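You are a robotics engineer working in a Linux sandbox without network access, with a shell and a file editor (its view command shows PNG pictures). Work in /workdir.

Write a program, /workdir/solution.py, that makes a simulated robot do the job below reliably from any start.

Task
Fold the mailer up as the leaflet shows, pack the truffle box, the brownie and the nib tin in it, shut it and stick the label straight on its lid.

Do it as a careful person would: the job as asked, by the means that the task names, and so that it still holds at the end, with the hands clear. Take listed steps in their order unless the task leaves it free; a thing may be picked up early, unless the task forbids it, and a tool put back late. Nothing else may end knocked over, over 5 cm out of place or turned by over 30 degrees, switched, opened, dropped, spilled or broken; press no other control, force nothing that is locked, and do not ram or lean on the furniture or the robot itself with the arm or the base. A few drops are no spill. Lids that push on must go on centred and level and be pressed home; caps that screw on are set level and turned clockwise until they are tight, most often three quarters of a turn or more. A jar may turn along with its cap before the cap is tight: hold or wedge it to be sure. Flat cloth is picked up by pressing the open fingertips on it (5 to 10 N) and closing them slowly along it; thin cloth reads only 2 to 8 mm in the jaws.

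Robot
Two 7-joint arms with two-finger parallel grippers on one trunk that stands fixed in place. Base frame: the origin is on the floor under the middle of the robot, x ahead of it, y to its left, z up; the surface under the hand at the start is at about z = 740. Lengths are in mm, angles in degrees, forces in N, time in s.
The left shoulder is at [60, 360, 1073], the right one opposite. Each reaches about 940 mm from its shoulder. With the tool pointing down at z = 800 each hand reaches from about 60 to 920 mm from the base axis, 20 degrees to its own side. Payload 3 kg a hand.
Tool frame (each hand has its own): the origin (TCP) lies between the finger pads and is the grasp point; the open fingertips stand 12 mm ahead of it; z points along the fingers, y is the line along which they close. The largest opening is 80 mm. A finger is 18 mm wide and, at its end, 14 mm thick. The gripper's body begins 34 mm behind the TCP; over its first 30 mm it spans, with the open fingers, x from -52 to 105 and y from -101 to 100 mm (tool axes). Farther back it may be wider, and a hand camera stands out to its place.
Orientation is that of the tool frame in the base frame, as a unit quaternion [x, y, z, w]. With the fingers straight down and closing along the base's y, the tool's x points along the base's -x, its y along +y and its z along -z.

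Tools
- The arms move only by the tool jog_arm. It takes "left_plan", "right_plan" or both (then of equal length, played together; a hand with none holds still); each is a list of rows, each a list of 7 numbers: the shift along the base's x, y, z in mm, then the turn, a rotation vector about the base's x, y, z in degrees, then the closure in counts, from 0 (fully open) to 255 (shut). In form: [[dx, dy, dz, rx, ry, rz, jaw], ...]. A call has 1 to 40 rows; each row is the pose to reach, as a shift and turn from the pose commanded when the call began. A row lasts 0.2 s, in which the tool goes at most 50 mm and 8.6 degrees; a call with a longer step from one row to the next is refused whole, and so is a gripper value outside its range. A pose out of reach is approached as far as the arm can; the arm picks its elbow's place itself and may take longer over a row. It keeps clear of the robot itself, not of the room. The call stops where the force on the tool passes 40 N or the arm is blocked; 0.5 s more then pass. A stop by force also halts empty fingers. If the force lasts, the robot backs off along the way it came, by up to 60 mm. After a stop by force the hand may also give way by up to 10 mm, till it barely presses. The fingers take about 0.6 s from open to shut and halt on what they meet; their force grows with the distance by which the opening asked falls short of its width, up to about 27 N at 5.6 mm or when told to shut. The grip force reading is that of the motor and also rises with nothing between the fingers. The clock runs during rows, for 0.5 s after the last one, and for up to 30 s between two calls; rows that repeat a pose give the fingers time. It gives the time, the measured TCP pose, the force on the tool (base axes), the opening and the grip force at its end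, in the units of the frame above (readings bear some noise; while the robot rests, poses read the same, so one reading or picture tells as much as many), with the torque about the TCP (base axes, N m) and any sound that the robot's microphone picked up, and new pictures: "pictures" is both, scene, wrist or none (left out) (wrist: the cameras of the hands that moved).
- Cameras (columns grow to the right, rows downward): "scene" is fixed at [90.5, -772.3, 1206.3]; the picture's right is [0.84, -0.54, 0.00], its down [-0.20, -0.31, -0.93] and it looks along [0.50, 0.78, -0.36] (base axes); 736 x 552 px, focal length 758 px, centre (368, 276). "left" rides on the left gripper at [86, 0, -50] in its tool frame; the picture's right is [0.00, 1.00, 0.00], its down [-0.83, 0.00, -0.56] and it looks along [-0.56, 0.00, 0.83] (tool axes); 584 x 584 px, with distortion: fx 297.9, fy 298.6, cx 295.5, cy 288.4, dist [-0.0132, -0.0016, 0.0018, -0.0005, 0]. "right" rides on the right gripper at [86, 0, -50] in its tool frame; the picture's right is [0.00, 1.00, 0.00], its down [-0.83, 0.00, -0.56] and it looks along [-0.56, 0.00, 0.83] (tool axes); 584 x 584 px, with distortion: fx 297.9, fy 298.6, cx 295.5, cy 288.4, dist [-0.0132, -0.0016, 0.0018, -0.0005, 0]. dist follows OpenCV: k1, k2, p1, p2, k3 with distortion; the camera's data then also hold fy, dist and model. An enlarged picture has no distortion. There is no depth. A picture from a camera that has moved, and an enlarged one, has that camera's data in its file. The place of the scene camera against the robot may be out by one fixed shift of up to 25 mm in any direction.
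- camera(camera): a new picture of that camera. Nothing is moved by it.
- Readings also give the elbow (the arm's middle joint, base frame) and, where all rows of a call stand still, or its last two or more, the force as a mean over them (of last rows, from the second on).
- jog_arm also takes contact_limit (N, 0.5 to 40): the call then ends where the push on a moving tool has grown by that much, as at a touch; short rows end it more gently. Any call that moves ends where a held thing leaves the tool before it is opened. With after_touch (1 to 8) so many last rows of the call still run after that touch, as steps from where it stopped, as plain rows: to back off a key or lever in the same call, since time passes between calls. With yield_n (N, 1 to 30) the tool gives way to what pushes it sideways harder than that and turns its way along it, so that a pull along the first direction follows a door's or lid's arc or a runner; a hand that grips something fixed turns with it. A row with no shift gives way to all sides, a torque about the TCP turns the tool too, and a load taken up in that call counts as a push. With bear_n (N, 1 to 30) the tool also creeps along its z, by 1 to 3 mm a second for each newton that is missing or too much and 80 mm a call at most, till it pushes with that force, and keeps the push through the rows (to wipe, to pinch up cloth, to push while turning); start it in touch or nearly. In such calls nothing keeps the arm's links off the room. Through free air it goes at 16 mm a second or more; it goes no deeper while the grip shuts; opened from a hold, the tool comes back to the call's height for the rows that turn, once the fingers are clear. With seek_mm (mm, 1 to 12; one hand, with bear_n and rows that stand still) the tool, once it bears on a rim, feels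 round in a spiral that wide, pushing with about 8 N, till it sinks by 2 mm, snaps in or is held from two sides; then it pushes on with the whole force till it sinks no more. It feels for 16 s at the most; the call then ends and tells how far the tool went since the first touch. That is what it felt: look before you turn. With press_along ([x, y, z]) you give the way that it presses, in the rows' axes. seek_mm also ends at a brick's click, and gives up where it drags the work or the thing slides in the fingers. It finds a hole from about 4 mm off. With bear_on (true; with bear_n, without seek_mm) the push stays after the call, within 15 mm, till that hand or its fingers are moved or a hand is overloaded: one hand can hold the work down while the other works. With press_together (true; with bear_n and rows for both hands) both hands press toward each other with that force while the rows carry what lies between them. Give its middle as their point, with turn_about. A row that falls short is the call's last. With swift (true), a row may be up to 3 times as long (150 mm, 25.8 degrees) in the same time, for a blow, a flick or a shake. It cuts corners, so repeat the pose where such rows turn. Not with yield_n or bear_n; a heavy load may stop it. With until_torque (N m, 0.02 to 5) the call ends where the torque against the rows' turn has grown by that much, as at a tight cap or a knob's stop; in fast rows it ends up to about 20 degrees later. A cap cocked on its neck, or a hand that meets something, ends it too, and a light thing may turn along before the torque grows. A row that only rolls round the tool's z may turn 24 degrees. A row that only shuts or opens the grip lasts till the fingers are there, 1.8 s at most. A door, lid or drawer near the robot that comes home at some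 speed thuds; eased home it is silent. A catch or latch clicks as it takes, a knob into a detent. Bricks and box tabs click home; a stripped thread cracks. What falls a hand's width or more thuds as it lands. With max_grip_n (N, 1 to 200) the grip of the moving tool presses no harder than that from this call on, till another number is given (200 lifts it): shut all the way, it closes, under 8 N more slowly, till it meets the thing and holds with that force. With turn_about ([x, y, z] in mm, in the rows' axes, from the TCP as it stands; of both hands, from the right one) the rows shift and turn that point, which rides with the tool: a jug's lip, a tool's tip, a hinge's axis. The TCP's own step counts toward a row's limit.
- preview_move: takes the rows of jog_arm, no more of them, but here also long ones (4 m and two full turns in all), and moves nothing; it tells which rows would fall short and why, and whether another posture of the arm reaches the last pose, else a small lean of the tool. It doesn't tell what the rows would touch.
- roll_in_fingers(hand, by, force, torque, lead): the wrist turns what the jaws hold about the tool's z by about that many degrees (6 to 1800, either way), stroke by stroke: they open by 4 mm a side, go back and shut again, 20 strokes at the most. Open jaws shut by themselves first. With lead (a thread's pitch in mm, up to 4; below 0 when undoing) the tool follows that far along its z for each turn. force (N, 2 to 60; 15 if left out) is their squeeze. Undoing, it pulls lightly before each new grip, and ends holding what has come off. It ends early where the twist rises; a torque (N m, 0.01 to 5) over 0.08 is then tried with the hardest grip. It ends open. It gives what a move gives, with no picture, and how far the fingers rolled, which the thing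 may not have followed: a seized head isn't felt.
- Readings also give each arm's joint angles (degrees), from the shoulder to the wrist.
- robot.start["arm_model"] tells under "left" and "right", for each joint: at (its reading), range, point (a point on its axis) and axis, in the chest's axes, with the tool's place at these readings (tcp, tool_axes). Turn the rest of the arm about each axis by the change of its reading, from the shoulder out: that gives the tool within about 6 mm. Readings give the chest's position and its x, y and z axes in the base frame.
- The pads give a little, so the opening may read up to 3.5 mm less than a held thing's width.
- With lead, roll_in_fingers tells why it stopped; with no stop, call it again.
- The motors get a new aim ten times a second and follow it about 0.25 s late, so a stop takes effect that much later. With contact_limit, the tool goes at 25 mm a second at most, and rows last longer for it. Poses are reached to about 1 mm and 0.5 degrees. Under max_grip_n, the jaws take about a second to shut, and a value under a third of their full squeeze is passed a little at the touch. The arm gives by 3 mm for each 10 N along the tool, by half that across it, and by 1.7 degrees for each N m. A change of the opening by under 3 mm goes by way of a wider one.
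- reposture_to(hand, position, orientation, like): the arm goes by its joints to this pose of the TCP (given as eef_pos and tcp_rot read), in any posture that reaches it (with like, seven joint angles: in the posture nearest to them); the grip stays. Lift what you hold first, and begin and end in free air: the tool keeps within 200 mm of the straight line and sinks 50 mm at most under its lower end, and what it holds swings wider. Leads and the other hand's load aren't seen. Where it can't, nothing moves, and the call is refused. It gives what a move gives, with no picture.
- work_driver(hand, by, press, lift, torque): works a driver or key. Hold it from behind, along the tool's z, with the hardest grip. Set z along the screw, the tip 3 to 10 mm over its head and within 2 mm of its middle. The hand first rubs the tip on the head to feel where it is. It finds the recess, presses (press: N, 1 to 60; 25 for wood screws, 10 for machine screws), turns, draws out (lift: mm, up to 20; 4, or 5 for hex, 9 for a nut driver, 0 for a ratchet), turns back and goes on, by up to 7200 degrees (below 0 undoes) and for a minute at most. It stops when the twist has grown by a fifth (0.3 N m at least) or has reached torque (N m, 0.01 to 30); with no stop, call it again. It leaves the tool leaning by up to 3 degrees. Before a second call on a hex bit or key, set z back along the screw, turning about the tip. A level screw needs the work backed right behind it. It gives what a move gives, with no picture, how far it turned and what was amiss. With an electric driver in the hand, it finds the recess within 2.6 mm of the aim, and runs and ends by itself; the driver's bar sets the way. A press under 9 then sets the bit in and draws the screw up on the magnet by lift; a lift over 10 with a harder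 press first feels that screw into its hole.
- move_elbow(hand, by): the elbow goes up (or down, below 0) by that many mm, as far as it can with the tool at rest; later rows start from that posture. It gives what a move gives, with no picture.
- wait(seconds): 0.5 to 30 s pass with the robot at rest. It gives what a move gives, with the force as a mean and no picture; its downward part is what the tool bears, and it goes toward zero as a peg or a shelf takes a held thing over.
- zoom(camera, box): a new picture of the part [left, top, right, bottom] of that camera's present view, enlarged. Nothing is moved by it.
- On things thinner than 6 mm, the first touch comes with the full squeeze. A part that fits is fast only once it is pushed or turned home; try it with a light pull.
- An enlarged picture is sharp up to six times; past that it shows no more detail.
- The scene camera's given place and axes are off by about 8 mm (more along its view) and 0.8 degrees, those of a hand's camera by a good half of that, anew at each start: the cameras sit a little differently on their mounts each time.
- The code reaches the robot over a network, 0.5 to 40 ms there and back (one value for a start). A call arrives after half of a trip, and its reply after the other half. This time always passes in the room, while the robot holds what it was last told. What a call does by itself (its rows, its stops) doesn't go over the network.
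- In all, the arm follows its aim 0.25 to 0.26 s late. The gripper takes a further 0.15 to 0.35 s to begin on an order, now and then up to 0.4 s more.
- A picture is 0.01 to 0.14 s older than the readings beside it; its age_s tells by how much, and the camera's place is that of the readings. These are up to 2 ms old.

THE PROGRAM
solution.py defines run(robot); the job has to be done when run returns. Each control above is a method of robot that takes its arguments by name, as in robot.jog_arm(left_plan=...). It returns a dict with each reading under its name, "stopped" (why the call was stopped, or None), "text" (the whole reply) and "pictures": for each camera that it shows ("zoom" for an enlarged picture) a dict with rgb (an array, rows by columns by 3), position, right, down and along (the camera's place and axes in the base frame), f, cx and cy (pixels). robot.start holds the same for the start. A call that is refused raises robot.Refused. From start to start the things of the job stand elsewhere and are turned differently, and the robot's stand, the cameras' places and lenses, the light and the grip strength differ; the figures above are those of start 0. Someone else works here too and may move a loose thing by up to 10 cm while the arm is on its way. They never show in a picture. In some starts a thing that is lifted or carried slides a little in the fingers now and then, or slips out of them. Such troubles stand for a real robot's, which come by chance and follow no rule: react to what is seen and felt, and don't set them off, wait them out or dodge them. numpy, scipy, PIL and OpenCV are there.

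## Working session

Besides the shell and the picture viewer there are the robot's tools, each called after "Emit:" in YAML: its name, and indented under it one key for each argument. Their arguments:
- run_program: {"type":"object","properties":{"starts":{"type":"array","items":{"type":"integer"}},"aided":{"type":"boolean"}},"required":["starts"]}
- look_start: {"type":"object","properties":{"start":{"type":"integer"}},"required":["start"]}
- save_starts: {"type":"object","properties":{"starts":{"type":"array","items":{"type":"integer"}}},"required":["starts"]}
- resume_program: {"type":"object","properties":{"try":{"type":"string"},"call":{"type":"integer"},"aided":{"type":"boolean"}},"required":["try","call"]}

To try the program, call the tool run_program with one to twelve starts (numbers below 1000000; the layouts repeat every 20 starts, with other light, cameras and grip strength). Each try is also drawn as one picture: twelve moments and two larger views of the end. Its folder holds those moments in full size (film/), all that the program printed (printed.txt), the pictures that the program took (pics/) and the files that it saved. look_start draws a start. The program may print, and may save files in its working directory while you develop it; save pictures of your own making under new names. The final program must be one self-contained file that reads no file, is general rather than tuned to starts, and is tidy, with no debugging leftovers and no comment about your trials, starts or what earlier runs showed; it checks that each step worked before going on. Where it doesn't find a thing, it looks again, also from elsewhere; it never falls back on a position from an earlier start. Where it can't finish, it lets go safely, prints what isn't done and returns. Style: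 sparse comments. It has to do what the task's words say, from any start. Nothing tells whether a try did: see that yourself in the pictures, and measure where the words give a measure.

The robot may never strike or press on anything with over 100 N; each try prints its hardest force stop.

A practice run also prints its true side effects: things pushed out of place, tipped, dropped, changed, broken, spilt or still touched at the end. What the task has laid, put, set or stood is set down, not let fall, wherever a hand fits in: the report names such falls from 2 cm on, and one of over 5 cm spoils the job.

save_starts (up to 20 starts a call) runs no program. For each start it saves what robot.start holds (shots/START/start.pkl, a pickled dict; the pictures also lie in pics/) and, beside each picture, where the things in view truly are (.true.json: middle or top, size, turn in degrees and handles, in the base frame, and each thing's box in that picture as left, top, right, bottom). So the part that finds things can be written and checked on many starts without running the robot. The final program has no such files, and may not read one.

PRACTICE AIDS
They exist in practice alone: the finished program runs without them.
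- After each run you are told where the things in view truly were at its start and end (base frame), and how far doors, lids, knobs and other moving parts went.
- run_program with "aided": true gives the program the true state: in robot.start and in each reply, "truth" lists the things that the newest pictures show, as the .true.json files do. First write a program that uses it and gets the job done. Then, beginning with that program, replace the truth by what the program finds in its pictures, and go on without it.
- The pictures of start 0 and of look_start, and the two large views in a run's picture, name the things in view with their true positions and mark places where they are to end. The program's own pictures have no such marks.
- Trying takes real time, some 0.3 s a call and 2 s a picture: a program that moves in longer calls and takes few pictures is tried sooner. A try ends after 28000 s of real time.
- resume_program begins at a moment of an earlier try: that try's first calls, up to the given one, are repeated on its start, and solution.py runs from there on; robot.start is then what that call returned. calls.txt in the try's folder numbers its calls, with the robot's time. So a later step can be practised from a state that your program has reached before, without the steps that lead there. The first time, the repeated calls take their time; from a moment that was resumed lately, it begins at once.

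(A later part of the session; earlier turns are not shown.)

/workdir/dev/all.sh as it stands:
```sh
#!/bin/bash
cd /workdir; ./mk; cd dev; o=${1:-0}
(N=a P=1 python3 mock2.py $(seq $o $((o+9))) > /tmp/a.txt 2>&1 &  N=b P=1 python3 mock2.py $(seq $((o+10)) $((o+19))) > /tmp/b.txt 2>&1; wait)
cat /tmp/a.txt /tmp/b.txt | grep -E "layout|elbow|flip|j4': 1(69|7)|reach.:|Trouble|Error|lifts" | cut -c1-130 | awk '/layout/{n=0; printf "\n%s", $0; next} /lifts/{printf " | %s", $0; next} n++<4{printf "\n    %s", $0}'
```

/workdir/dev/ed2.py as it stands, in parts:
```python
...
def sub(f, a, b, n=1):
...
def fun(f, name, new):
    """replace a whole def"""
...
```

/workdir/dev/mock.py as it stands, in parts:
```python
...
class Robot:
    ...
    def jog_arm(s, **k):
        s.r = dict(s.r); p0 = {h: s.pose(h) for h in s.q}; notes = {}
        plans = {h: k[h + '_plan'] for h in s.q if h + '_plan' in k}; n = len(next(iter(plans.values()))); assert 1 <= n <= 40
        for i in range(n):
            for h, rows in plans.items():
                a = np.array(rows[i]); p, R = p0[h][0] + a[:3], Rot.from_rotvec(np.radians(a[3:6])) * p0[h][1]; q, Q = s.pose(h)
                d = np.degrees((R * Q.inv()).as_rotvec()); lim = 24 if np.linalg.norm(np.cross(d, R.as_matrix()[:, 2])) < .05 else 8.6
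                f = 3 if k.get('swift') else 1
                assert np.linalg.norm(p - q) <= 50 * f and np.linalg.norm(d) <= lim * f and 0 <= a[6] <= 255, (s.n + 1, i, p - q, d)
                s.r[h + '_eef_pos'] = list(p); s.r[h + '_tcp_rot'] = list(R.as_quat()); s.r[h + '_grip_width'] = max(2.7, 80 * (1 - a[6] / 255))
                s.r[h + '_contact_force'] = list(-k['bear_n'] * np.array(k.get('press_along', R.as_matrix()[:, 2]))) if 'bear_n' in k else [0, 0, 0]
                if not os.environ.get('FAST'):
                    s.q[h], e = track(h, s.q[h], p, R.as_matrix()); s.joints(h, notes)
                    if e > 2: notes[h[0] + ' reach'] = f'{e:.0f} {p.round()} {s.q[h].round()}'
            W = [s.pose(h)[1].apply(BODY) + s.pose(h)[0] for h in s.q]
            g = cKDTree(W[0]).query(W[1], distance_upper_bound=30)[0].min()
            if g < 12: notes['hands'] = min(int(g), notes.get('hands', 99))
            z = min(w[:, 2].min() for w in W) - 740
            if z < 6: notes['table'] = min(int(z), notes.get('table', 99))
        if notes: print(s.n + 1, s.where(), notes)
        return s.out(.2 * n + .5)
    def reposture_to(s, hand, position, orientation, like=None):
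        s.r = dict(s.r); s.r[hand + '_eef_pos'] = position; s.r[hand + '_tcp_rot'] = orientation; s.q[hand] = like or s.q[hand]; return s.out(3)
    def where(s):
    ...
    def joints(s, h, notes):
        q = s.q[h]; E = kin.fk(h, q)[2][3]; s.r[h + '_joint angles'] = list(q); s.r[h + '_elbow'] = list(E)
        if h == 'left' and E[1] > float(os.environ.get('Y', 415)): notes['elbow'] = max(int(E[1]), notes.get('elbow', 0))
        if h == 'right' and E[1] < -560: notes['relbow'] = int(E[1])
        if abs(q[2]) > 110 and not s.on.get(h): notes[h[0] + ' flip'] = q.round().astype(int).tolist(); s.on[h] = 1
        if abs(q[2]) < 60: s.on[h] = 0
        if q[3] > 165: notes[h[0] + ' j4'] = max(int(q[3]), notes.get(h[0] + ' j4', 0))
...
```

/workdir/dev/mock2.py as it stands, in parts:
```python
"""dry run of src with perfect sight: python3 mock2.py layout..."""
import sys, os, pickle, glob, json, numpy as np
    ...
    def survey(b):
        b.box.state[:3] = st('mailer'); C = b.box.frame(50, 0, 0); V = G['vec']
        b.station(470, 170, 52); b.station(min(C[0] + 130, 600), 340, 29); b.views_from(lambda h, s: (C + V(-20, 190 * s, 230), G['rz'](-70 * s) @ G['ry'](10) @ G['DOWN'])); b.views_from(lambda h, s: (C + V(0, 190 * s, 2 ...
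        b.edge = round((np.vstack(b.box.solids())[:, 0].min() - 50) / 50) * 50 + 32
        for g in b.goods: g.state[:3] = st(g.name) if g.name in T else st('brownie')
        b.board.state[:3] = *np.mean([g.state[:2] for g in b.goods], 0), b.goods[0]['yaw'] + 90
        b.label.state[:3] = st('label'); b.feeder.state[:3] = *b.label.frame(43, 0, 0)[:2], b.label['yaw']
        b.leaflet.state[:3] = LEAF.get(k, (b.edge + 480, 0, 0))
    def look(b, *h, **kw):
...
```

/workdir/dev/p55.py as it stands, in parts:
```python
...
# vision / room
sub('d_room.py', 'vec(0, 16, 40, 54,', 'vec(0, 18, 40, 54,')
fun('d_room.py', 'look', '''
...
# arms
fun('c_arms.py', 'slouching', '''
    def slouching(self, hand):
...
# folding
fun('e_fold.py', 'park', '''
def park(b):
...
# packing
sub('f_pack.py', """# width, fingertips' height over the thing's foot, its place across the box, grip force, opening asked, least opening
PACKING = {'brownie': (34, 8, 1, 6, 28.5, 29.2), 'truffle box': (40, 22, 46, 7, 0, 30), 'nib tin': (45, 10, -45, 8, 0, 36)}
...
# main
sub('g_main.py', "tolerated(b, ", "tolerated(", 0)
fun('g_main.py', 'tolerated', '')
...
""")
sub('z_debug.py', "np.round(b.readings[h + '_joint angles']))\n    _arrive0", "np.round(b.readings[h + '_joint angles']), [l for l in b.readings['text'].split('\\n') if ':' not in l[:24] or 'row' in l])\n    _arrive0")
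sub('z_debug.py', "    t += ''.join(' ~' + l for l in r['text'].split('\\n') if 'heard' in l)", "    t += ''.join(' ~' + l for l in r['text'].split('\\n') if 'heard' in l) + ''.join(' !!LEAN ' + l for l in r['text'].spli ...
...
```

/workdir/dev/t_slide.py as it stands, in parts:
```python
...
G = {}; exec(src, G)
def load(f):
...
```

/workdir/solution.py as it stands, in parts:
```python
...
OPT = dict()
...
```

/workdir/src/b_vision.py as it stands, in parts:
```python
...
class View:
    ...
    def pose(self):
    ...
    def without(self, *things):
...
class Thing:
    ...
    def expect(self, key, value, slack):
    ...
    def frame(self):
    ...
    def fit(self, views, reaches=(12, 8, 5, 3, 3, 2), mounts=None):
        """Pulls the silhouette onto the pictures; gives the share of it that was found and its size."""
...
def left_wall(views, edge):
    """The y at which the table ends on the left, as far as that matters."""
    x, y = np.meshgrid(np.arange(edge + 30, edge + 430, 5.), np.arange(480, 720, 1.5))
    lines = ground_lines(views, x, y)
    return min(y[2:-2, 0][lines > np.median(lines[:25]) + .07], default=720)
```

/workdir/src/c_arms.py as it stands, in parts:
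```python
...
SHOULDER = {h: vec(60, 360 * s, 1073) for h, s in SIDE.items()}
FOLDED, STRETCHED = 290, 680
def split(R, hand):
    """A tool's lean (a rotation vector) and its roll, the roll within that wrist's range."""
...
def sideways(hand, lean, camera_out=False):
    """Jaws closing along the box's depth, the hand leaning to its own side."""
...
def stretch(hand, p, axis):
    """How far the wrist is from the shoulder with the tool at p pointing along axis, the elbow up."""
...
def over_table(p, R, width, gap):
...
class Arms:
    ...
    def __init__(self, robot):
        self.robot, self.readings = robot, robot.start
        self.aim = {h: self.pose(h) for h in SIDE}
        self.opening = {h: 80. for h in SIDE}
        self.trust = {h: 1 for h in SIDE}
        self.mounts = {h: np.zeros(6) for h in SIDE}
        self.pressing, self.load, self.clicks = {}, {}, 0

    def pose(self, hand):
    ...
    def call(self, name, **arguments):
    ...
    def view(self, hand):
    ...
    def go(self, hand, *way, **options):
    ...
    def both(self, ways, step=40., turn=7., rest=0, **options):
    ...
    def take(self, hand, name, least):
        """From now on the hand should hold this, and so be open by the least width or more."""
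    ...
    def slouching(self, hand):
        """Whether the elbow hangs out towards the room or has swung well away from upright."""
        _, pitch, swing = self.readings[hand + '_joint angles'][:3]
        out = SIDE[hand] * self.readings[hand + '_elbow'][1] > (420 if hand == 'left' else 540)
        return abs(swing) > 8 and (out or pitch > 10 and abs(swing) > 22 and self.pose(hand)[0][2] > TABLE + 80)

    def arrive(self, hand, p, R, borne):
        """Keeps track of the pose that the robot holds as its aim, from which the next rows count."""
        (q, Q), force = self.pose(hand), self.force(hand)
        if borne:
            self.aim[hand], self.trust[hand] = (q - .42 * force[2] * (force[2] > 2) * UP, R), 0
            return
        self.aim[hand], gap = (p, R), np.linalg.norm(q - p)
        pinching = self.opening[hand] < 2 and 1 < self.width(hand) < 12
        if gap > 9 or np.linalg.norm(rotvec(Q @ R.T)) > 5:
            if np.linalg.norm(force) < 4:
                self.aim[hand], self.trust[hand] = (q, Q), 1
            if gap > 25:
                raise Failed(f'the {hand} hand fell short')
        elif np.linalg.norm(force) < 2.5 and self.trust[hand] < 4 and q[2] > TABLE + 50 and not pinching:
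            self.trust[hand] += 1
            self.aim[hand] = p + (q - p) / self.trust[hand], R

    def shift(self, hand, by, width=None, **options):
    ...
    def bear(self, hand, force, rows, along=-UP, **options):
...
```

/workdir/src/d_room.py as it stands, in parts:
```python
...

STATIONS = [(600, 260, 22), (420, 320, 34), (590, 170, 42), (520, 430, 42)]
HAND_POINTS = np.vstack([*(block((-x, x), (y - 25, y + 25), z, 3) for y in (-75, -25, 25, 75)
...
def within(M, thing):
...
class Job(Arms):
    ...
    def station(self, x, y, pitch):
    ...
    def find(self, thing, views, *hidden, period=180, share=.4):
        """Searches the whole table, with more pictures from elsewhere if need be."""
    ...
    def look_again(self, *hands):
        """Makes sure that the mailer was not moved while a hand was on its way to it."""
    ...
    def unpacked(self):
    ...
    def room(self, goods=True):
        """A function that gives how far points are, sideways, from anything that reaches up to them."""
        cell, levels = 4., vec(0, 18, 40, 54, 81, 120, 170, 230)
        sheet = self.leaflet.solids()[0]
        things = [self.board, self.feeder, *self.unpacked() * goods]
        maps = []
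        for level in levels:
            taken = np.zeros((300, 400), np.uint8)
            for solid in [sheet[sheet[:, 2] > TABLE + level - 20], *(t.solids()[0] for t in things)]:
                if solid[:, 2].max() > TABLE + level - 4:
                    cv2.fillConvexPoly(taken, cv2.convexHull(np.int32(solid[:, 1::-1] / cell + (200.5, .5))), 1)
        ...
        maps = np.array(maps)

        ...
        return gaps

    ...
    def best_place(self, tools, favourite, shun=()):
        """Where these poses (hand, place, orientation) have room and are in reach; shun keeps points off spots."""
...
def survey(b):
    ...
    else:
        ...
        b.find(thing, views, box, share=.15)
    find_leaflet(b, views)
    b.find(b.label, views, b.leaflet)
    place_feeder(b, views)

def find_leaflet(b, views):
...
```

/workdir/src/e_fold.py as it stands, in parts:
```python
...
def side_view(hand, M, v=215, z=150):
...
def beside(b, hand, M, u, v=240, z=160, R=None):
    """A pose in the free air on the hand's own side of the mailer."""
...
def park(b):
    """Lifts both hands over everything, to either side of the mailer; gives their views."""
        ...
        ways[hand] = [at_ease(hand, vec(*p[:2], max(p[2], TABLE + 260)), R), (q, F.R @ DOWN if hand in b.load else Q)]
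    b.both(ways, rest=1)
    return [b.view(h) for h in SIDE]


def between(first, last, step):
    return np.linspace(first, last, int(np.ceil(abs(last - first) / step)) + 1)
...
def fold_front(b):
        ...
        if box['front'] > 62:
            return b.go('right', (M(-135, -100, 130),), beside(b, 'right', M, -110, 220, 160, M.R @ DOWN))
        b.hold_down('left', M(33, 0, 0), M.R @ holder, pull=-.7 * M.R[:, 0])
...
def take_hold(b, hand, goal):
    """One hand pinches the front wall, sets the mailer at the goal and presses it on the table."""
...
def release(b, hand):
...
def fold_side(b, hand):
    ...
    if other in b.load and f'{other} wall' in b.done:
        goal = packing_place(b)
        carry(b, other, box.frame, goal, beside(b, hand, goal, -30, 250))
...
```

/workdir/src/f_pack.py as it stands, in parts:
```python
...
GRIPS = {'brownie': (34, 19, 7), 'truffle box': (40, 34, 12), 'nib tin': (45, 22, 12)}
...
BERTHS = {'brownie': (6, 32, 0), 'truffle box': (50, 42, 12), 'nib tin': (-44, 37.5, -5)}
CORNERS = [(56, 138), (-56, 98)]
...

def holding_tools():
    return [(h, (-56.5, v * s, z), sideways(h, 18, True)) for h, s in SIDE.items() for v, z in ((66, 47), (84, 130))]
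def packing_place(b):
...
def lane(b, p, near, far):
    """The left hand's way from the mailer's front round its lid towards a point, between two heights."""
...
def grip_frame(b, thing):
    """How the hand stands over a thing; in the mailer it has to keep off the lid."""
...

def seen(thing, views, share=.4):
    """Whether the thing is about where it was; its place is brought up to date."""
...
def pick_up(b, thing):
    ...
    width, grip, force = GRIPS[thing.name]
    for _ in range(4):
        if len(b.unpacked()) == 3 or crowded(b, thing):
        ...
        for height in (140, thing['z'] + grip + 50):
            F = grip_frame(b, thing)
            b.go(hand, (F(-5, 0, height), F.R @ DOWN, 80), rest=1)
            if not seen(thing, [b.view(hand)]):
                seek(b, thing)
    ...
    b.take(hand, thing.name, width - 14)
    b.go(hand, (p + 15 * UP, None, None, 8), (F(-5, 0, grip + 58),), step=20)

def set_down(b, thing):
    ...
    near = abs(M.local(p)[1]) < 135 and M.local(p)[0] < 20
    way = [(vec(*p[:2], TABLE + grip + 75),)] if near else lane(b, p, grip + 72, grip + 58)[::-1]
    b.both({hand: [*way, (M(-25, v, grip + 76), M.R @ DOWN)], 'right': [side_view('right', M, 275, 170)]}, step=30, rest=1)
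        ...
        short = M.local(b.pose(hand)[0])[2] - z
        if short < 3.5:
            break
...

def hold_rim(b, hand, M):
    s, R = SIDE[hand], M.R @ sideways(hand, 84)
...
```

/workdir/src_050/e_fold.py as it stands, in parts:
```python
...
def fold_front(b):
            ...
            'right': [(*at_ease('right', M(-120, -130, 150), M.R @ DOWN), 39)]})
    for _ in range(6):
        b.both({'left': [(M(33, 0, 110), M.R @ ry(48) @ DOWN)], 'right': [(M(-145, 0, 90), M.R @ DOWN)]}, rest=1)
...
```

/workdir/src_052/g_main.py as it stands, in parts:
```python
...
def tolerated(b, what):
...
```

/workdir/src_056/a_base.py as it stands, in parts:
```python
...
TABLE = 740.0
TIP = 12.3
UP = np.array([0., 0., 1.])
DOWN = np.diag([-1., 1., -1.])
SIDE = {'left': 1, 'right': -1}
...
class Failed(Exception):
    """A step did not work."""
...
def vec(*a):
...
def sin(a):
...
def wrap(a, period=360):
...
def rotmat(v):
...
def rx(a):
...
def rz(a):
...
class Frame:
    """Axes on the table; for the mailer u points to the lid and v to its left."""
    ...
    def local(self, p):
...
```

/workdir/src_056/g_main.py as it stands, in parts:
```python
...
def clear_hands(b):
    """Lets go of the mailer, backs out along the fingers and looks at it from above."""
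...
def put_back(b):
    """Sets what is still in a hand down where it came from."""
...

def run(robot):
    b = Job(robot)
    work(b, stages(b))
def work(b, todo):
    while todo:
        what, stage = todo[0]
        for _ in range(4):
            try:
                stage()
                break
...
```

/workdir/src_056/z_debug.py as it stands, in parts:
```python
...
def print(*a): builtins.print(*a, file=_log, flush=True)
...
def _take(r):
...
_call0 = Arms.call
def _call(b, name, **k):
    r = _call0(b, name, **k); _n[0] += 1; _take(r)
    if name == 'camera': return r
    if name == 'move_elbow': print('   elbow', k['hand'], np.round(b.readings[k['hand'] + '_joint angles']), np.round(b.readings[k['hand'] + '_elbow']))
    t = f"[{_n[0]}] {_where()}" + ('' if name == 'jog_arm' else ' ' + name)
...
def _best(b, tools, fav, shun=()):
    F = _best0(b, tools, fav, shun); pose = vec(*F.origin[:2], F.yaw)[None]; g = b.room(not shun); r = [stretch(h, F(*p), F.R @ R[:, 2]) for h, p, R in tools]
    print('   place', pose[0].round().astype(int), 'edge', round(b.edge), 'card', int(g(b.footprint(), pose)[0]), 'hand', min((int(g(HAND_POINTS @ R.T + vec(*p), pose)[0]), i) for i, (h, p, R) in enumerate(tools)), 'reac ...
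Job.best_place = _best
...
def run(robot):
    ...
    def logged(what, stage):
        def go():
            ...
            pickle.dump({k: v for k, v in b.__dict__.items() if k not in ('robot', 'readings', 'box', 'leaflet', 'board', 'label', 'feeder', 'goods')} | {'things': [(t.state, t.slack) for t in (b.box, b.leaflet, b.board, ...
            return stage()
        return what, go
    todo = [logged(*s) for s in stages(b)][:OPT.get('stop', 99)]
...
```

```bash
cd /workdir/dev; sed -i 's/np.median(lines\[:25\]) + .07/np.median(lines[:25]) + .17/' ../src/b_vision.py; cat > t_wall2.py <<'E'
from t_slide import *
import json, glob, cv2
for k in range(20):
    s=pickle.load(open(f'/workdir/shots/{k}/start.pkl','rb')); T={}
    for f in glob.glob(f'/workdir/shots/{k}/pics/*.true.json'):
        for t in json.load(open(f))['things']: T[t['name']]=t
    v=G['View'](s['pictures']['left'],'left',s,np.zeros(6)); x0=s['left_eef_pos'][0]
    x, y = np.meshgrid(np.arange(x0-20, x0+330, 5.), np.arange(480, 720, 1.5)); l=G['ground_lines']([v],x,y); l-=np.median(l[:25])
    out=[]
    for n in ('brownie','truffle box','nib tin'):
        if n in T:
            c=T[n]['centre']; yaw=(G['wrap'](T[n]['yaw']+90+20,180)-20)*(n!='nib tin'); P=np.vstack(G['HAND_BODY'])@(G['rz'](yaw)@G['DOWN']).T
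            out.append(f"{n[:3]}({c[0]:.0f},{c[1]:.0f}) y{yaw:.0f} hand {c[1]+P[:,1].max():.0f}")
    print(k,'peak',y[2:-2,0][l.argmax()],round(l.max(),2),*out)
E
python3 t_wall2.py
```

```text
0 peak 550.5 0.28 bro(687,290) y-107 hand 400 tru(608,319) y-110 hand 429 nib(765,262) y-0 hand 362
1 peak 651.0 0.17 bro(623,421) y39 hand 518 tru(574,489) y36 hand 588 nib(672,354) y-0 hand 454
2 peak 549.0 0.29 bro(659,267) y2 hand 368 tru(657,182) y-1 hand 283 nib(661,349) y-0 hand 449
3 peak 552.0 0.29 bro(627,294) y41 hand 390 tru(679,227) y38 hand 325 nib(576,358) y-0 hand 458
4 peak 547.5 0.28 bro(561,305) y51 hand 392 tru(623,248) y48 hand 338 nib(500,360) y-0 hand 460
5 peak 550.5 0.29 bro(515,264) y-103 hand 375 tru(597,241) y-106 hand 352 nib(436,287) y-0 hand 387
6 peak 598.5 0.23 bro(623,394) y-60 hand 498 tru(547,356) y-63 hand 462 nib(697,431) y0 hand 531
7 peak 550.5 0.26 bro(613,274) y15 hand 379 tru(595,357) y12 hand 461 nib(631,194) y-0 hand 294
8 peak 603.0 0.22 bro(716,375) y-13 hand 479 tru(739,457) y-16 hand 562 nib(693,297) y-0 hand 397
9 peak 601.5 0.28 bro(515,308) y-73 hand 418 tru(433,288) y-76 hand 399 nib(595,327) y0 hand 427
10 peak 657.0 0.26 bro(504,420) y57 hand 500 tru(573,371) y54 hand 455 nib(437,468) y-0 hand 568
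11 peak 552.0 0.28 bro(774,339) y39 hand 436 tru(825,270) y36 hand 369 nib(726,405) y-0 hand 505
12 peak 597.0 0.24 bro(520,371) y-8 hand 474 tru(535,454) y-11 hand 558 nib(505,290) y-0 hand 390
13 peak 607.5 0.28 bro(594,330) y-8 hand 433 tru(579,247) y-11 hand 351 nib(609,411) y-0 hand 511
14 peak 603.0 0.29 bro(437,364) y-99 hand 475 tru(520,346) y-102 hand 457 nib(357,381) y-0 hand 481
15 peak 601.5 0.29 bro(584,333) y63 hand 406 tru(510,375) y60 hand 452 nib(656,293) y-0 hand 393
16 peak 544.5 0.3 bro(538,273) y-90 hand 383 tru(623,268) y-93 hand 379 nib(456,278) y-0 hand 378
17 peak 661.5 0.24 bro(596,388) y-73 hand 498 tru(678,409) y-76 hand 520 nib(517,367) y0 hand 467
18 peak 657.0 0.22 bro(658,422) y-58 hand 525 tru(732,464) y-61 hand 569 nib(586,382) y0 hand 482
19 peak 595.5 0.23 bro(765,377) y-42 hand 472 tru(825,437) y-45 hand 530 nib(706,319) y0 hand 419
```

```bash
cd /workdir/dev; python3 - <<'E'
from ed2 import *
sub('c_arms.py',"(420 if hand == 'left' else 540)","(self.wall - 135 if hand == 'left' else 540)")
sub('c_arms.py',"        self.pressing, self.load, self.clicks = {}, {}, 0\n","        self.pressing, self.load, self.clicks, self.wall = {}, {}, 0, 550\n")
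sub('d_room.py',"(520, 430, 42)]","(520, 410, 42)]")
sub('d_room.py',"            taken = np.zeros((300, 400), np.uint8)\n","            taken = np.zeros((300, 400), np.uint8)\n            taken[:, int(self.wall / cell + 200.5):] = 1\n")
sub('d_room.py',"    find_leaflet(b, views)\n    b.find(b.label","    find_leaflet(b, views)\n    b.wall = left_wall([v.without(box, b.board, b.leaflet, *b.goods) for v in views], b.edge)\n    b.find(b.label")
sub('b_vision.py',"default=720)","default=680) + 10")
sub('f_pack.py','def seen(thing, views','''def grip_pose(b, thing, height, most=20):
    """Close to the shoulder the wrist leans away, so that the arm need not fold up."""
    F = grip_frame(b, thing)
    p = F(-5, 0, height)
    axis = np.cross(UP, p - SHOULDER['left'])
    for lean in range(0, most + 1, 2):
        R = rotmat(lean * axis / np.linalg.norm(axis)) @ F.R @ DOWN
        if stretch('left', p, R[:, 2]) > FOLDED - 15:
            break
    return p, R


def seen(thing, views''')
sub('f_pack.py',"""            F = grip_frame(b, thing)
            b.go(hand, (F(-5, 0, height), F.R @ DOWN, 80), rest=1)""","""            b.go(hand, (*grip_pose(b, thing, height), 80), rest=1)""")
sub('f_pack.py',"""    F = grip_frame(b, thing)
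    p = F(-5, 0, thing['z'] + grip)
    b.go(hand, (p + 40 * UP, F.R @ DOWN, width + 22), rest=2)""","""    p, R = grip_pose(b, thing, thing['z'] + grip, 14)
    p[2] = max(p[2], over_table(p, R, width + 22, thing['z'] + 2)[2])
    b.go(hand, (p + 40 * UP, R, width + 22), rest=2)""")
sub('f_pack.py',"(F(-5, 0, grip + 58),), step=20)","(vec(*p[:2], TABLE + grip + 60),), step=20)")
sub('f_pack.py',"lane(b, p, grip + 72, grip + 58)","lane(b, p, grip + 75, grip + 60)")
sub('f_pack.py',"        if short < 3.5:","        if short < 3.5 or z + short - held[2] < 19:")
s=open('mock2.py').read()
s=s.replace("        for g in b.goods:","        b.wall = [550,650,550,550,550,550,600,550,600,600,650,550,600,600,600,600,550,650,650,600][k % 20]; os.environ['Y'] = str(b.wall - 125)\n        for g in b.goods:")
open('mock2.py','w').write(s)
s=open('mock.py').read()
s=s.replace("        if notes: print(s.n + 1, s.where(), notes)\n","        if notes: print(s.n + 1, s.where(), notes)\n        if os.environ.get('Q') in plans: h = os.environ['Q']; print(s.n + 1, s.where(), s.pose(h)[0].round(), np.round(s.q[h]))\n")
open('mock.py','w').write(s)
E
cd ..; ./mk; cd dev; Q=right python3 mock2.py 1 | grep -v -E 'squeeze|seat|roll_w|lift_|close_lid|fold_tuck' | cut -c1-110 | awk '{k=$2; if(k!=p) print; p=k}' | sed -n 1,75p
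```

```text
--- layout 1
1 survey+2 [ 470. -170. 1070.] [ 21.  16.  -4. 100.  16. 115.  17.]
5 slide+8 [340. -17. 917.] [ 39.  -3.   9. 149.  33.  35.  25.]
6 slide+12 [340. -17. 763.] [ 36.  24.  15. 143.  53.  15.   4.]
7 slide+13 [340. -17. 763.] [ 36.  24.  15. 143.  53.  15.   4.]
8 slide+19 [ 413. -125.  763.] [ 26.  23.   6. 143.  42.  24. -11.]
9 slide+22 [ 413. -125.  920.] [ 28.  -3.   1. 147.  26.  44.   6.]
10 fold_front+3 [ 370. -142.  893.] [ 27.  -9.   9. 160.   3.  29.  33.]
11 fold_front+6 [265. -12. 830.] [ 38.   7.  20. 155.  -8.  18.  65.]
25 push_front+4 {'hands': 11}
26 push_front+5 [280. -12. 802.] [125.  30. -63. 155. -50.  -1. 118.]
28 fold_front+6 [265. -12. 830.] [ 74.   7. -13. 155.   5.  18.  56.]
29 fold_front+9 {'r j4': 169}
30 raise_lid+4 [ 576. -212.  910.] [ 53.  14. -40. 132.  50.  39.  74.]
36 raise_lid+15 [ 646. -132.  830.] [ 18.  32.   2. 115.  41.  29.  84.]
47 raise_lid+26 [ 576. -212.  911.] [ 15.  10.  -2. 134.  39.  33.  81.]
48 raise_lid+15 [ 646. -132.  831.] [ 19.  31.   1. 115.  41.  29.  84.]
58 raise_lid+21 [ 526. -116.  895.] [ 23.  10.   4. 138.  44.  25.  88.]
59 raise_lid+22 [ 599. -116.  851.] [ 21.  24.   3. 124.  43.  26.  85.]
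60 raise_lid+26 [ 576. -212.  911.] [ 16.  10.  -2. 134.  39.  34.  81.]
62 fold_back+6 [ 576. -212.  911.] [  7.  14.  -0. 130.  60.  50.  51.]
67 fold_back+25 [638. -97. 785.] [ 13.  40.   6. 108.  68.  39.  49.]
68 fold_back+27 [394. -97. 873.] [ 19.   2.  14. 153.  91.  34.  39.]
69 fold_back+28 [385. -65. 848.] [ 23.  15.  13. 135.  21.  52.  30.]
70 fold_back+29 [435. -65. 789.] [ 22.  28.  11. 125.  18.  49.  28.]
71 fold_back+30 [424. -65. 774.] [ 23.  30.  11. 127.  18.  47.  28.]
73 fold_back+32 [ 446. -272.  941.] [ 14. -14.  -1. 156.  -1.  38.  13.]
75 fold_back+38 [ 416. -252.  911.] [ 17.  -4. -21. 157.  68.  60.  32.]
76 take_hold+5 [350. -96. 871.] [ 45.  -3.   1. 160.  53.  16. -95.]
77 take_hold+10 [349. -78. 787.] [  46.   17.    5.  149.   88.   10. -126.]
79 carry+6 [414. -54. 787.] [  45.   22.   -0.  141.   71.   13. -113.]
80 take_hold+17 [414. -54. 787.] [  45.   22.   -0.  141.   71.   13. -113.]
96 raise_flap+17 [414. -61. 814.] [  41.   16.    2.  143.   80.   18. -125.]
98 raise_flap+20 [414. -54. 794.] [  45.   20.   -0.  142.   68.   14. -111.]
99 raise_flap+21 [414. -54. 794.] [  45.   20.   -0.  142.   68.   14. -111.]
113 release+2 [414. -54. 800.] [  46.   19.   -1.  142.   67.   14. -110.]
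114 release+3 [414. -54. 885.] [ 51.   4.  -9. 148.  43.  21. -88.]
115 take_hold+5 [ 470. -203.  890.] [ 31.   8. -27. 146.  79.  60.  31.]
117 take_hold+14 [ 470. -203.  890.] [ 31.   8. -27. 146.  79.  60.  31.]
118 carry+6 [482. -95. 890.] [ 39.  12. -19. 141.  90.  54.  35.]
121 fold_ears+7 [382. -66. 835.] [ 40.  16. -14. 151. 110.  63.  15.]
132 fold_ears+14 [522. -58. 828.] [ 39.  29. -19. 129. 100.  62.  29.]
133 raise_flap+14 [ 446. -136.  819.] [ 43.  17. -22. 145.  93.  47.  28.]
134 raise_flap+16 [ 446. -136.  763.] [ 42.  27. -20. 141. 101.  50.  21.]
136 raise_flap+18 [ 446. -100.  763.] [ 44.  28. -18. 139. 104.  48.  23.]
137 raise_flap+20 [446. -94. 769.] [ 45.  27. -18. 139. 103.  47.  24.]
140 raise_flap+23 [446.  -8. 856.] [ 52.  17. -15. 137.  98.  38.  41.]
141 raise_flap+24 [ 446. -114.  879.] [ 46.   6. -22. 147.  86.  43.  39.]
152 carry+6 [ 423. -246.  900.] [ 50. -11. -35. 159. -13.  31.  26.]
155 pick_up+6 [ 446. -274.  910.] [ 78. -11. -84. 154.  63.  51.  37.]
164 set_down+6 [ 446. -274.  910.] [ 78. -11. -84. 154.  63.  51.  37.]
170 pick_up+6 [ 446. -274.  910.] [ 78. -11. -84. 154.  63.  51.  37.]
178 set_down+6 [ 446. -274.  910.] [ 78. -11. -84. 154.  63.  51.  37.]
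184 pick_up+6 [ 446. -274.  910.] [ 78. -11. -84. 154.  63.  51.  37.]
192 set_down+6 [ 446. -274.  910.] [ 78. -11. -84. 154.  63.  51.  37.]
198 take_hold+5 [ 451. -214.  890.] [ 105.  -15. -101.  153.   72.   42.   34.]
200 take_hold+14 [ 451. -214.  890.] [ 105.  -15. -101.  153.   72.   42.   34.]
201 carry+6 [ 415. -106.  890.] [120. -19. -96. 153.  93.  29.  28.]
206 shut+4 [ 415. -106.  890.] [120. -19. -96. 153.  93.  30.  28.]
207 hold_rim+3 {'r flip': [129, -37, -113, 150, 97, 37, 8]}
208 hold_rim+5 [420.   2. 819.] [ 145.  -59. -124.  137.  102.   39.   -8.]
220 leave_rim+2 [412. -88. 857.] [ 128.  -47. -120.  148.   91.   45.    2.]
229 shut+18 [487. -87. 845.] [ 142.  -38. -126.  138.   90.   38.   16.]
253 peel_label+4 {'relbow': -654}
255 peel_label+15 {'relbow': -682}
257 peel_label+16 {'relbow': -629}
259 peel_label+17 [ 479. -389.  820.] [ 144.  -25. -164.  134.   45.   63.  -64.]
260 peel_label+19 [ 405. -409.  843.] [ 136.  -15. -164.  145.   42.   65.  -69.]
261 peel_label+20 [ 386. -415.  900.] [ 134.   -3. -164.  148.   41.   73.  -66.]
263 aim_label+4 {'r reach': '53 [405. 126. 864.] [ 164.  -41. -118.  125.  163.   10. -121.]'}
264 stick_label+14 {'r reach': '36 [404.  81. 858.] [ 164.  -34. -121.  131.  163.   16. -114.]'}
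265 stick_label+15 {'r reach': '40 [404.  81. 844.] [ 164.  -37. -122.  131.  163.   17. -117.]', 'hands': 7}
266 stick_label+16 {'hands': 9}
267 stick_label+19 {'r reach': '40 [404.  81. 842.] [ 164.  -37. -122.  131.  163.   17. -117.]'}
269 stick_label+22 {'r reach': '12 [401.  46. 845.] [ 164.  -35. -123.  134.  163.   19. -116.]'}
```

```bash
cd /workdir/dev; python3 - <<'E'
from ed2 import *
sub('c_arms.py',"(out or pitch > 10 and abs(swing) > 22 and","(out or abs(swing) > 20 and")
sub('c_arms.py',"_, pitch, swing = self.readings[hand + '_joint angles'][:3]","swing = self.readings[hand + '_joint angles'][2]")
s=open('mock.py').read()
s=s.replace("abs(q[2]) > 110","abs(q[2]) > 65").replace("abs(q[2]) < 60","abs(q[2]) < 30")
open('mock.py','w').write(s)
E
./all.sh
```

```text
--- layout 0
    32 fold_front+9 {'r j4': 172, 'hands': 10} |  299 calls 604 s 19 lifts
--- layout 1
    29 fold_front+9 {'r j4': 169} |  300 calls 598 s 20 lifts
--- layout 2 |  295 calls 585 s 15 lifts
--- layout 3 |  296 calls 589 s 16 lifts
--- layout 4 |  303 calls 608 s 18 lifts
--- layout 5
    31 fold_front+9 {'r j4': 170} |  300 calls 600 s 20 lifts
--- layout 6
    10 slide+22 move_elbow right [ 17. -19.  29. 164.  49.  34.  28.] [ 43. -17.   1. 165.  37.  29.  36.] {'r j4': 165} |  308 calls 618 s 18 lifts
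--- layout 7 |  294 calls 585 s 14 lifts
--- layout 8 |  301 calls 597 s 21 lifts
--- layout 9
    33 fold_front+9 {'r j4': 173} |  309 calls 617 s 29 lifts
--- layout 10 |  306 calls 613 s 26 lifts
--- layout 11 |  279 calls 554 s 7 lifts
--- layout 12
    31 fold_front+9 {'r j4': 169} |  302 calls 597 s 22 lifts
--- layout 13 |  310 calls 616 s 25 lifts
--- layout 14 |  306 calls 611 s 26 lifts
--- layout 15 |  293 calls 584 s 13 lifts
--- layout 16
    28 push_front+5 {'r flip': [131, 34, -66, 165, -23, -14, 90], 'r j4': 165}
    32 fold_front+9 {'r j4': 173} |  301 calls 605 s 21 lifts
--- layout 17 |  303 calls 605 s 23 lifts
--- layout 18 |  297 calls 591 s 17 lifts
--- layout 19 |  286 calls 565 s 14 lifts
```

```bash
cd /workdir/dev; python3 - <<'E'
from ed2 import *
sub('e_fold.py',"return b.go('right', (M(-135, -100, 130),), beside(b, 'right', M, -110, 220, 160, M.R @ DOWN))",
 "return b.go('right', (M(-125, -20, 115),), beside(b, 'right', M, -70, 160, 130), beside(b, 'right', M, -60, 240, 160))")
sub('e_fold.py',"""    b.both(ways, rest=1)
    return [b.view(h) for h in SIDE]""","""    b.both(ways, rest=1)
    for hand in filter(b.wound_up, SIDE):
        with tolerated(f'unwind the {hand} arm'):
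            b.unwind(hand)
    return [b.view(h) for h in SIDE]""")
sub('c_arms.py',"    def arrive(self",'''    def wound_up(self, hand):
        """Whether the upper arm has turned round into its mirror posture, close to the joints' limits."""
        return abs(self.readings[hand + '_joint angles'][2]) > 90

    def unwind(self, hand):
        turn, pitch, swing, *rest = self.readings[hand + '_joint angles']
        self.call('reposture_to', hand=hand, position=list(self.readings[hand + '_eef_pos']),
                  orientation=list(self.readings[hand + '_tcp_rot']), like=[wrap(turn + 180), -pitch, wrap(swing + 180), *rest])
        self.aim[hand], self.trust[hand] = self.pose(hand), 1

    def arrive(self''')
sub('g_main.py',"""        what, stage = todo[0]
""","""        what, stage = todo[0]
        if any(map(b.wound_up, SIDE)):
            clear_hands(b)
""")
sub('z_debug.py',"    r = _call0(b, name, **k); _n[0] += 1; _take(r)\n","    r0 = b.readings; r = _call0(b, name, **k); _n[0] += 1; _take(r)\n")
sub('z_debug.py',"    if name == 'move_elbow': print('   elbow', k['hand'], np.round(b.readings[k['hand'] + '_joint angles']), np.round(b.readings[k['hand'] + '_elbow']))",
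"""    if name in ('move_elbow', 'reposture_to'): h = k['hand']; print('   elbow', h, np.int32(r0[h + '_joint angles'][:3]), np.int32(r[h + '_joint angles']), np.int32(r[h + '_elbow']), 'tcp', vec(*r[h + '_eef_pos']) - r0[h + '_eef_pos'], f"{r['clock'] - r0['clock']:.1f}s", '!!WOUND' * b.wound_up(h))
    if b.readings['left_elbow'][1] > b.wall - 115: print('   !!ELBOW', np.int32(b.readings['left_elbow']), b.wall)""")
sub('z_debug.py',"""            return stage()
""","""            if OPT.get('flip') and what == 'square up the mailer' and 'flipped' not in _said:
                _said['flipped'] = 1; park(b); b.unwind('left'); b.unwind('right'); clear_hands(b)
            return stage()
""")
sub('z_debug.py',"'edge', round(b.edge),","'edge', round(b.edge), 'wall', b.wall,")
E
sed -i 's/!!SHORT|askew/!!SHORT|!!WOUND|!!ELBOW|askew/' ../S
./all.sh | grep -v '^--- .*lifts$'; cat /tmp/a.txt /tmp/b.txt | grep -E 'layout|place \[' | awk '/layout/{if(n) print l[1] " " l[n-1] " | " l[n]; n=0; l[++n]=$3; next} {gsub(/ +/," "); sub(/ place /,""); sub(/edge [0-9]+ wall [0-9]+ /,""); if ($0 ~ /shun/) {p=$0} else {q=$0}; n=3; l[2]=p; l[3]=q} END{print l[1] " " l[2] " | " l[3]}'
```

```text
--- layout 0
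    print('--- layout', k); G['run'](r); print(''.join(l for l in open('log.txt') if 'place' in l and os.environ.get('P') or 'Trou
        self.call('move_elbow', hand=h, by=120)
        if name in ('move_elbow', 'reposture_to'): h = k['hand']; print('   elbow', h, np.int32(r0[h + '_joint angles'][:3]), np.int32
    TypeError: can't multiply sequence by non-int of type 'numpy.bool'
--- layout 10
    print('--- layout', k); G['run'](r); print(''.join(l for l in open('log.txt') if 'place' in l and os.environ.get('P') or 'Trou
        self.call('move_elbow', hand=h, by=120)
        if name in ('move_elbow', 'reposture_to'): h = k['hand']; print('   elbow', h, np.int32(r0[h + '_joint angles'][:3]), np.int32
    TypeError: can't multiply sequence by non-int of type 'numpy.bool'
0  | 0
k);  | k);
10  | 10
k);  | 
```

```bash
cd /workdir/dev; sed -i "s/'!!WOUND' \* b.wound_up(h)/'!!WOUND' * int(b.wound_up(h))/" ../src/z_debug.py
cat > places.py <<'E'
import re
for f in ('/tmp/a.txt','/tmp/b.txt'):
    for blk in open(f).read().split('--- layout ')[1:]:
        P=[re.sub(r'edge \d+ wall \d+ |place ','',re.sub(r'\s+',' ',l)) for l in blk.split('\n') if 'place [' in l]
        print(blk.split()[0], [p for p in P if 'shun' in p][-1], '|', P[-1])
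E
./all.sh | grep -v '^--- .*lifts$'; python3 places.py
```

```text
--- layout 6
    10 slide+22 move_elbow right [ 17. -19.  29. 164.  49.  34.  28.] [ 43. -17.   1. 165.  37.  29.  36.] {'r j4': 165} |  309 calls 620 s 19 lifts
--- layout 16
    28 push_front+5 {'r flip': [131, 34, -66, 165, -23, -14, 90], 'r j4': 165} |  300 calls 603 s 20 lifts
0  [472 0 -5] card 150 hand (180, 0) reach 313 490 shun 48 |  [460 48 0] card 112 hand (28, 6) reach 371 481
1  [470 0 -5] card 158 hand (123, 7) reach 311 489 shun 108 |  [434 108 -5] card 161 hand (25, 6) reach 331 488
2  [460 -24 -5] card 92 hand (188, 3) reach 301 499 shun -1 |  [484 12 0] card 55 hand (24, 5) reach 391 498
3  [474 0 -5] card 123 hand (180, 0) reach 315 491 shun 16 |  [486 60 0] card 75 hand (24, 7) reach 394 507
4  [476 -12 -5] card 115 hand (192, 0) reach 319 501 shun 0 |  [476 24 0] card 84 hand (28, 7) reach 384 492
5  [462 -24 -5] card 116 hand (168, 7) reach 302 500 shun -1 |  [486 24 -5] card 63 hand (24, 7) reach 364 526
6  [474 0 -5] card 166 hand (168, 3) reach 315 491 shun 73 |  [486 84 0] card 84 hand (29, 7) reach 397 512
7  [466 -60 -5] card 109 hand (222, 3) reach 289 530 shun 5 |  [478 12 0] card 47 hand (41, 6) reach 386 493
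8  [474 0 -5] card 181 hand (171, 3) reach 315 491 shun 73 |  [474 72 0] card 126 hand (24, 7) reach 385 499
9  [474 0 -5] card 100 hand (157, 7) reach 315 491 shun 27 |  [450 60 -5] card 40 hand (24, 7) reach 335 495
10  [472 0 -5] card 99 hand (93, 3) reach 313 490 shun 90 |  [448 156 -5] card 67 hand (21, 6) reach 358 526
11  [504 0 0] card 243 hand (188, 0) reach 324 516 shun 143 |  [504 12 0] card 235 hand (62, 7) reach 409 516
12  [472 0 -5] card 128 hand (123, 3) reach 313 490 shun 11 |  [460 120 0] card 17 hand (25, 6) reach 382 504
13  [474 -36 -5] card 145 hand (137, 7) reach 307 517 shun 4 |  [462 60 -5] card 51 hand (28, 6) reach 345 506
14  [474 0 -5] card 178 hand (148, 7) reach 315 491 shun 64 |  [450 96 -5] card 88 hand (24, 6) reach 342 500
15  [476 0 -5] card 124 hand (120, 3) reach 316 493 shun 45 |  [464 120 0] card 56 hand (23, 6) reach 385 506
16  [474 -12 -5] card 112 hand (159, 3) reach 317 500 shun 2 |  [474 72 0] card 32 hand (24, 7) reach 385 499
17  [474 0 -5] card 158 hand (152, 3) reach 315 491 shun 85 |  [462 84 0] card 100 hand (25, 6) reach 376 491
18  [476 0 -5] card 174 hand (191, 7) reach 316 493 shun 102 |  [464 60 0] card 148 hand (26, 7) reach 375 487
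19  [466 0 -5] card 234 hand (228, 0) reach 307 486 shun 103 |  [478 12 0] card 215 hand (40, 7) reach 386 493
```

```bash
cd /workdir/dev; python3 - <<'E'
from ed2 import *
s=open('/workdir/src/f_pack.py').read()
a,z=s.index('def holding_tools'),s.index('def hold_rim')
new='''def packing_place(b, favourite):
    tools = [('left', p, DOWN) for p in ((-45, 265, 90), (-35, 160, 100), (-8, 50, 135), (-5, -45, 40))]
    tools += [(h, (-56.5, v * s, z), sideways(h, 18, True)) for h, s in SIDE.items() for v, z in ((66, 47), (84, 130))]
    tools += [('right', (0, -275, 170), sideways('right', 55))]
    return b.best_place(tools, favourite, [(u, v, t.state[:2], 150) for t in b.unpacked() for u, v in CORNERS])


def shutting_place(b):
    tools = [(h, (u, v * s, z), sideways(h, lean)) for h, s in SIDE.items() for u, v, z, lean in
             ((-5, 107, 73, 84), (-5, 187, 100, 84), (116, 162, 92, 78), (116, 128, 92, 78), (58, 90, 92, 78))]
    return b.best_place(tools + [('right', (-30, -20, 80), sideways('right', 0, True))], (480, 10, 0))


def move_to(b, hand, goal):
    """Slides the folded mailer to the goal, unless it is about there."""
    M = b.box.frame
    if np.linalg.norm(goal.origin - M.origin) > 22 or abs(wrap(goal.yaw - M.yaw)) > 7:
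        put_back(b)
        take_hold(b, hand, goal)
        release(b, hand)


def lane(b, p, near, far):
    """The left hand's way from the mailer's front round its lid towards a point, between two heights."""
    M = b.box.frame
    u, v, _ = M.local(p)
    return [beside(b, 'left', M, -45, 265, near, M.R @ DOWN), beside(b, 'left', M, u, max(v, 265), far, M.R @ DOWN)]


def grip_pose(thing, height, most=20):
    """The hand over a thing; close to the shoulder the wrist leans away, so that the arm need not fold up."""
    F = Frame(*thing.state[:2], (thing.name != 'nib tin') * (wrap(thing['yaw'] + 20, 180) - 20))
    p = F(-5, 0, height)
    axis = np.cross(UP, p - SHOULDER['left'])
    for lean in range(0, most + 1, 2):
        R = rotmat(lean * axis / np.linalg.norm(axis)) @ F.R @ DOWN
        if stretch('left', p, R[:, 2]) > FOLDED - 15:
            break
    return p, R


def seen(thing, views, share=.4):
    """Whether the thing is about where it was; its place is brought up to date."""
    before = thing.state.copy()
    thing.slack[:] = 10, 10, 10 * (thing.name != 'nib tin'), 0, 0
    if thing.fit(views, (20, 14, 8, 5, 3, 3))[0] > share and np.linalg.norm(thing.state[:2] - before[:2]) < 20:
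        return True
    thing.state = before
    return False


def seek(b, thing):
    """Finds the mailer, the board and the goods anew, since one of them is not where it was."""
    views = [b.view('left')] + park(b)
    b.look(views=views[1:], rough=True)
    views += b.station(590, 300, 34)
    b.find(b.board, views, b.box, share=.15)
    for good in dict.fromkeys([thing, *b.unpacked()]):
        good.state[3:], good.slack[3:] = (6, 0), 0
        b.find(good, views, share=.15)
        on_board = np.all(np.abs(b.board.frame.local(good.frame.origin))[:2] < (130, 70))
        good.expect('z', 3 if within(b.box.frame, good) else 12 * on_board, 0)
    park(b)


def pick_up(b, thing):
    hand = 'left'
    width, grip, force = GRIPS[thing.name]
    b.both({hand: lane(b, thing.frame.origin, 130, 135), 'right': [(*side_view('right', b.box.frame, 275, 170), 80)]})
    for height in (140, thing['z'] + grip + 50):
        b.go(hand, (*grip_pose(thing, height), 80), rest=1)
        if not seen(thing, [b.view(hand)]):
            seek(b, thing)
            raise Failed(f'the {thing.name} is not where it was')
    p, R = grip_pose(thing, thing['z'] + grip, 14)
    p[2] = max(p[2], over_table(p, R, width + 22, thing['z'] + 2)[2])
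    b.go(hand, (p + 40 * UP, R, width + 22), rest=2)
    if not b.go(hand, (p,), step=5, rest=1, contact_limit=5):
        raise Failed(f'the fingers do not get round the {thing.name}')
    b.go(hand, (None, None, width + 4), rest=1, max_grip_n=force)
    b.go(hand, (None, None, 0), rest=7)
    b.take(hand, thing.name, width - 14)
    b.go(hand, (p + 15 * UP, None, None, 8), (vec(*p[:2], TABLE + grip + 60),), step=20)


def set_down(b, thing):
    hand, M = 'left', b.box.frame
    (width, grip, _), (v, z, lean) = GRIPS[thing.name], BERTHS[thing.name]
    b.both({hand: [*lane(b, b.aim[hand][0], grip + 75, grip + 60)[::-1], (M(-25, v, grip + 76),)],
            'right': [side_view('right', M, 275, 170)]}, step=30, rest=1)
    M = b.look_again('right')
    p, held, twin = b.pose(hand)[0], vec(-5, 0, grip), copy.deepcopy(thing)
    twin.state[:] = *(p - M.R @ held)[:2], M.yaw, p[2] - held[2] - TABLE, 0
    twin.slack[:] = 5, 5, 2 * (thing.name != 'nib tin'), 4, 6
    if twin.fit([b.view(hand), b.view('right')], (20, 12, 8, 5, 3))[0] > .35:
        held = (p - twin.frame(0, 0, twin['z'])) @ M.R
    u, z, R = np.clip(4 + held[0], -14, -1), max(z, held[2] + 4), M.R @ rx(lean) @ DOWN
    b.go(hand, (M(u, v, grip + 78), R), rest=1)
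    for _ in range(3):
        b.go(hand, (M(u, v, z),), step=5, rest=1, contact_limit=4)
        height = M.local(b.pose(hand)[0])[2]
        if height < max(z + 3.5, held[2] + 19):
            break
        v, left_at = v + 4 * np.sign(lean), v
        b.go(hand, (M(u, left_at, height + 8), R), (M(u, v, height + 8),), step=4, rest=1)
    else:
        raise Failed(f'the {thing.name} does not go in')
    del b.load[hand]
    thing.state[:] = *M(u - held[0], v + grip * sin(lean), 0)[:2], M.yaw, 3, 0
    b.go(hand, (None, None, width + 7), rest=5)
    b.go(hand, (M(u, v - 35 * sin(lean), 95),), step=25)


def straighten(b, thing):
    """Checks a packed thing from above; a fingertip draws it to its place if it is in the way of the next."""
    hand, (v, _, lean) = 'left', BERTHS[thing.name]
    for _ in range(3):
        M = b.box.frame
        b.go(hand, (M(-8, np.clip(M.local(thing.frame.origin)[1], -50, 50), 135), M.R @ DOWN, 80), rest=1, max_grip_n=200)
        if not (seen(thing, [b.view(hand)], .3) and within(b.look('right'), thing)):
            b.go(hand, beside(b, hand, M, -45, 265, 135))
            seek(b, thing)
            raise Failed(f'the {thing.name} is not seen in the mailer')
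        M, top = b.box.frame, 3 + thing.slabs[0].high + TIP
        at, turn = M.local(thing.frame.origin), np.clip(wrap(thing['yaw'] - M.yaw, 180), -30, 30)
        astray = (v - at[1]) * np.sign(lean) if lean else abs(v - at[1])
        if not b.unpacked() or astray + 40 * abs(sin(turn)) < 10:
            break
        p = M(min(at[0], -1), np.clip(at[1], -58, 58), top)
        b.go(hand, (p + 45 * UP, None, 0), (p + 4 * UP, None, None, 10), rest=2)
        b.bear(hand, 3.5, 5)
        b.go(hand, (b.aim[hand][0] + M(-1, v, top) - p, M.R @ rz(-turn / 2) @ DOWN), step=4, turn=2, rest=1)
        b.shift(hand, 30 * UP, step=10)
        thing.state[:3] = *M(max(at[0], -1), v, 0)[:2], thing['yaw'] - turn / 2
    b.go(hand, beside(b, hand, M, -45, 265, 135))


def pack(b, thing):
    if thing in b.unpacked():
        move_to(b, 'right', packing_place(b, (*b.box.state[:2], wrap(b.box['yaw']))))
        if 'left' not in b.load:
            pick_up(b, thing)
        set_down(b, thing)
    else:
        M = b.box.frame
        b.both({'left': lane(b, M.origin, 135, 135)[:1], 'right': [side_view('right', M, 275, 170)]})
    straighten(b, thing)


'''
open('/workdir/src/f_pack.py','w').write(s[:a]+new+s[z:])
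sub('e_fold.py',"goal = packing_place(b)","goal = packing_place(b, (470, 0, -5))")
E
grep -n "unpacked\|within" ../src/*.py | cut -c1-150
```

```text
../src/c_arms.py:10:    """A tool's lean (a rotation vector) and its roll, the roll within that wrist's range."""
../src/c_arms.py:210:        """Creeps on until something is met; gives whether that happened within reach."""
../src/d_room.py:16:def within(M, thing):
../src/d_room.py:81:    def unpacked(self):
../src/d_room.py:82:        return [t for t in self.goods if not within(self.box.frame, t)]
../src/d_room.py:88:        things = [self.board, self.feeder, *self.unpacked() * goods]
../src/f_pack.py:17:    return b.best_place(tools, favourite, [(u, v, t.state[:2], 150) for t in b.unpacked() for u, v in CORNERS])
../src/f_pack.py:70:    for good in dict.fromkeys([thing, *b.unpacked()]):
../src/f_pack.py:74:        good.expect('z', 3 if within(b.box.frame, good) else 12 * on_board, 0)
../src/f_pack.py:132:        if not (seen(thing, [b.view(hand)], .3) and within(b.look('right'), thing)):
../src/f_pack.py:139:        if not b.unpacked() or astray + 40 * abs(sin(turn)) < 10:
../src/f_pack.py:151:    if thing in b.unpacked():
```

```bash
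cd /workdir/dev; python3 - <<'E'
from ed2 import *
fun('f_pack.py','straighten','''
def check_packed(b, thing):
    """Looks at a packed thing from above; the first is pushed over if it leaves no room for the others."""
    hand, berth, half = 'left', BERTHS[thing.name][0], GRIPS[thing.name][0] / 2
    for _ in range(3):
        M = b.box.frame
        b.go(hand, (M(-8, np.clip(M.local(thing.frame.origin)[1], -50, 50), 135), M.R @ DOWN, 80), rest=1, max_grip_n=200)
        if not (seen(thing, [b.view(hand)], .3) and within(b.look('right'), thing)):
            b.go(hand, beside(b, hand, M, -45, 265, 135))
            seek(b, thing)
            raise Failed(f'the {thing.name} is not seen in the mailer')
        M = b.box.frame
        u, v, _ = M.local(thing.frame.origin)
        if thing is not b.goods[0] or abs(v - berth) < 8:
            break
        side = np.sign(v - berth)
        u, v = np.clip(u, -20, -1), np.clip(v + side * (half + 22 + 10 * abs(sin(thing['yaw'] - M.yaw))), -64, 64)
        b.go(hand, (M(u, v, 85), M.R @ rx(14 * side) @ DOWN, 0), (M(u, v, 50),), step=20, rest=1)
        if b.go(hand, (M(u, v, 27),), step=5, contact_limit=4):
            b.go(hand, (M(u, berth + side * (half + 13), 27),), step=4, rest=1)
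            thing.state[:2] = M(M.local(thing.frame.origin)[0], berth, 0)[:2]
        b.go(hand, (b.pose(hand)[0] + M.R @ vec(0, 4 * side, 3), None, None, 4), (M(u, v, 90),))
    b.done.add(thing.name)
    b.go(hand, beside(b, hand, M, -45, 265, 135))
''')
sub('f_pack.py',"    if thing in b.unpacked():\n        move_to","    if not within(b.box.frame, thing):\n        move_to")
sub('f_pack.py',"    straighten(b, thing)","    check_packed(b, thing)")
sub('f_pack.py',"    for good in dict.fromkeys([thing, *b.unpacked()]):","    for good in b.unpacked():")
sub('f_pack.py',"def seek(b, thing):","def seek(b):")
sub('f_pack.py',"seek(b, thing)","seek(b)",2)
sub('d_room.py',"if not within(self.box.frame, t)]","if t.name not in self.done]")
sub('g_main.py',"for _ in range(4):","for _ in range(6):")
sub('z_debug.py',"def run(robot):\n","""_sd0 = set_down
def set_down(b, thing):
    if OPT.get('astray') and thing.name == 'brownie': keep = BERTHS['brownie']; BERTHS['brownie'] = (OPT['astray'] * (1 if b.wall < 575 else -1), *keep[1:]); _sd0(b, thing); BERTHS['brownie'] = keep
    else: _sd0(b, thing)
def run(robot):
""")
E
./all.sh | grep -v '^--- .*lifts$'; cd ..; ./mk 'dict(flip=1,astray=22)'
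```

```text
--- layout 6
    10 slide+22 move_elbow right [ 17. -19.  29. 164.  49.  34.  28.] [ 43. -17.   1. 165.  37.  29.  36.] {'r j4': 165} |  312 calls 622 s 19 lifts
--- layout 16
    28 push_front+5 {'r flip': [131, 34, -66, 165, -23, -14, 90], 'r j4': 165} |  303 calls 604 s 20 lifts
```

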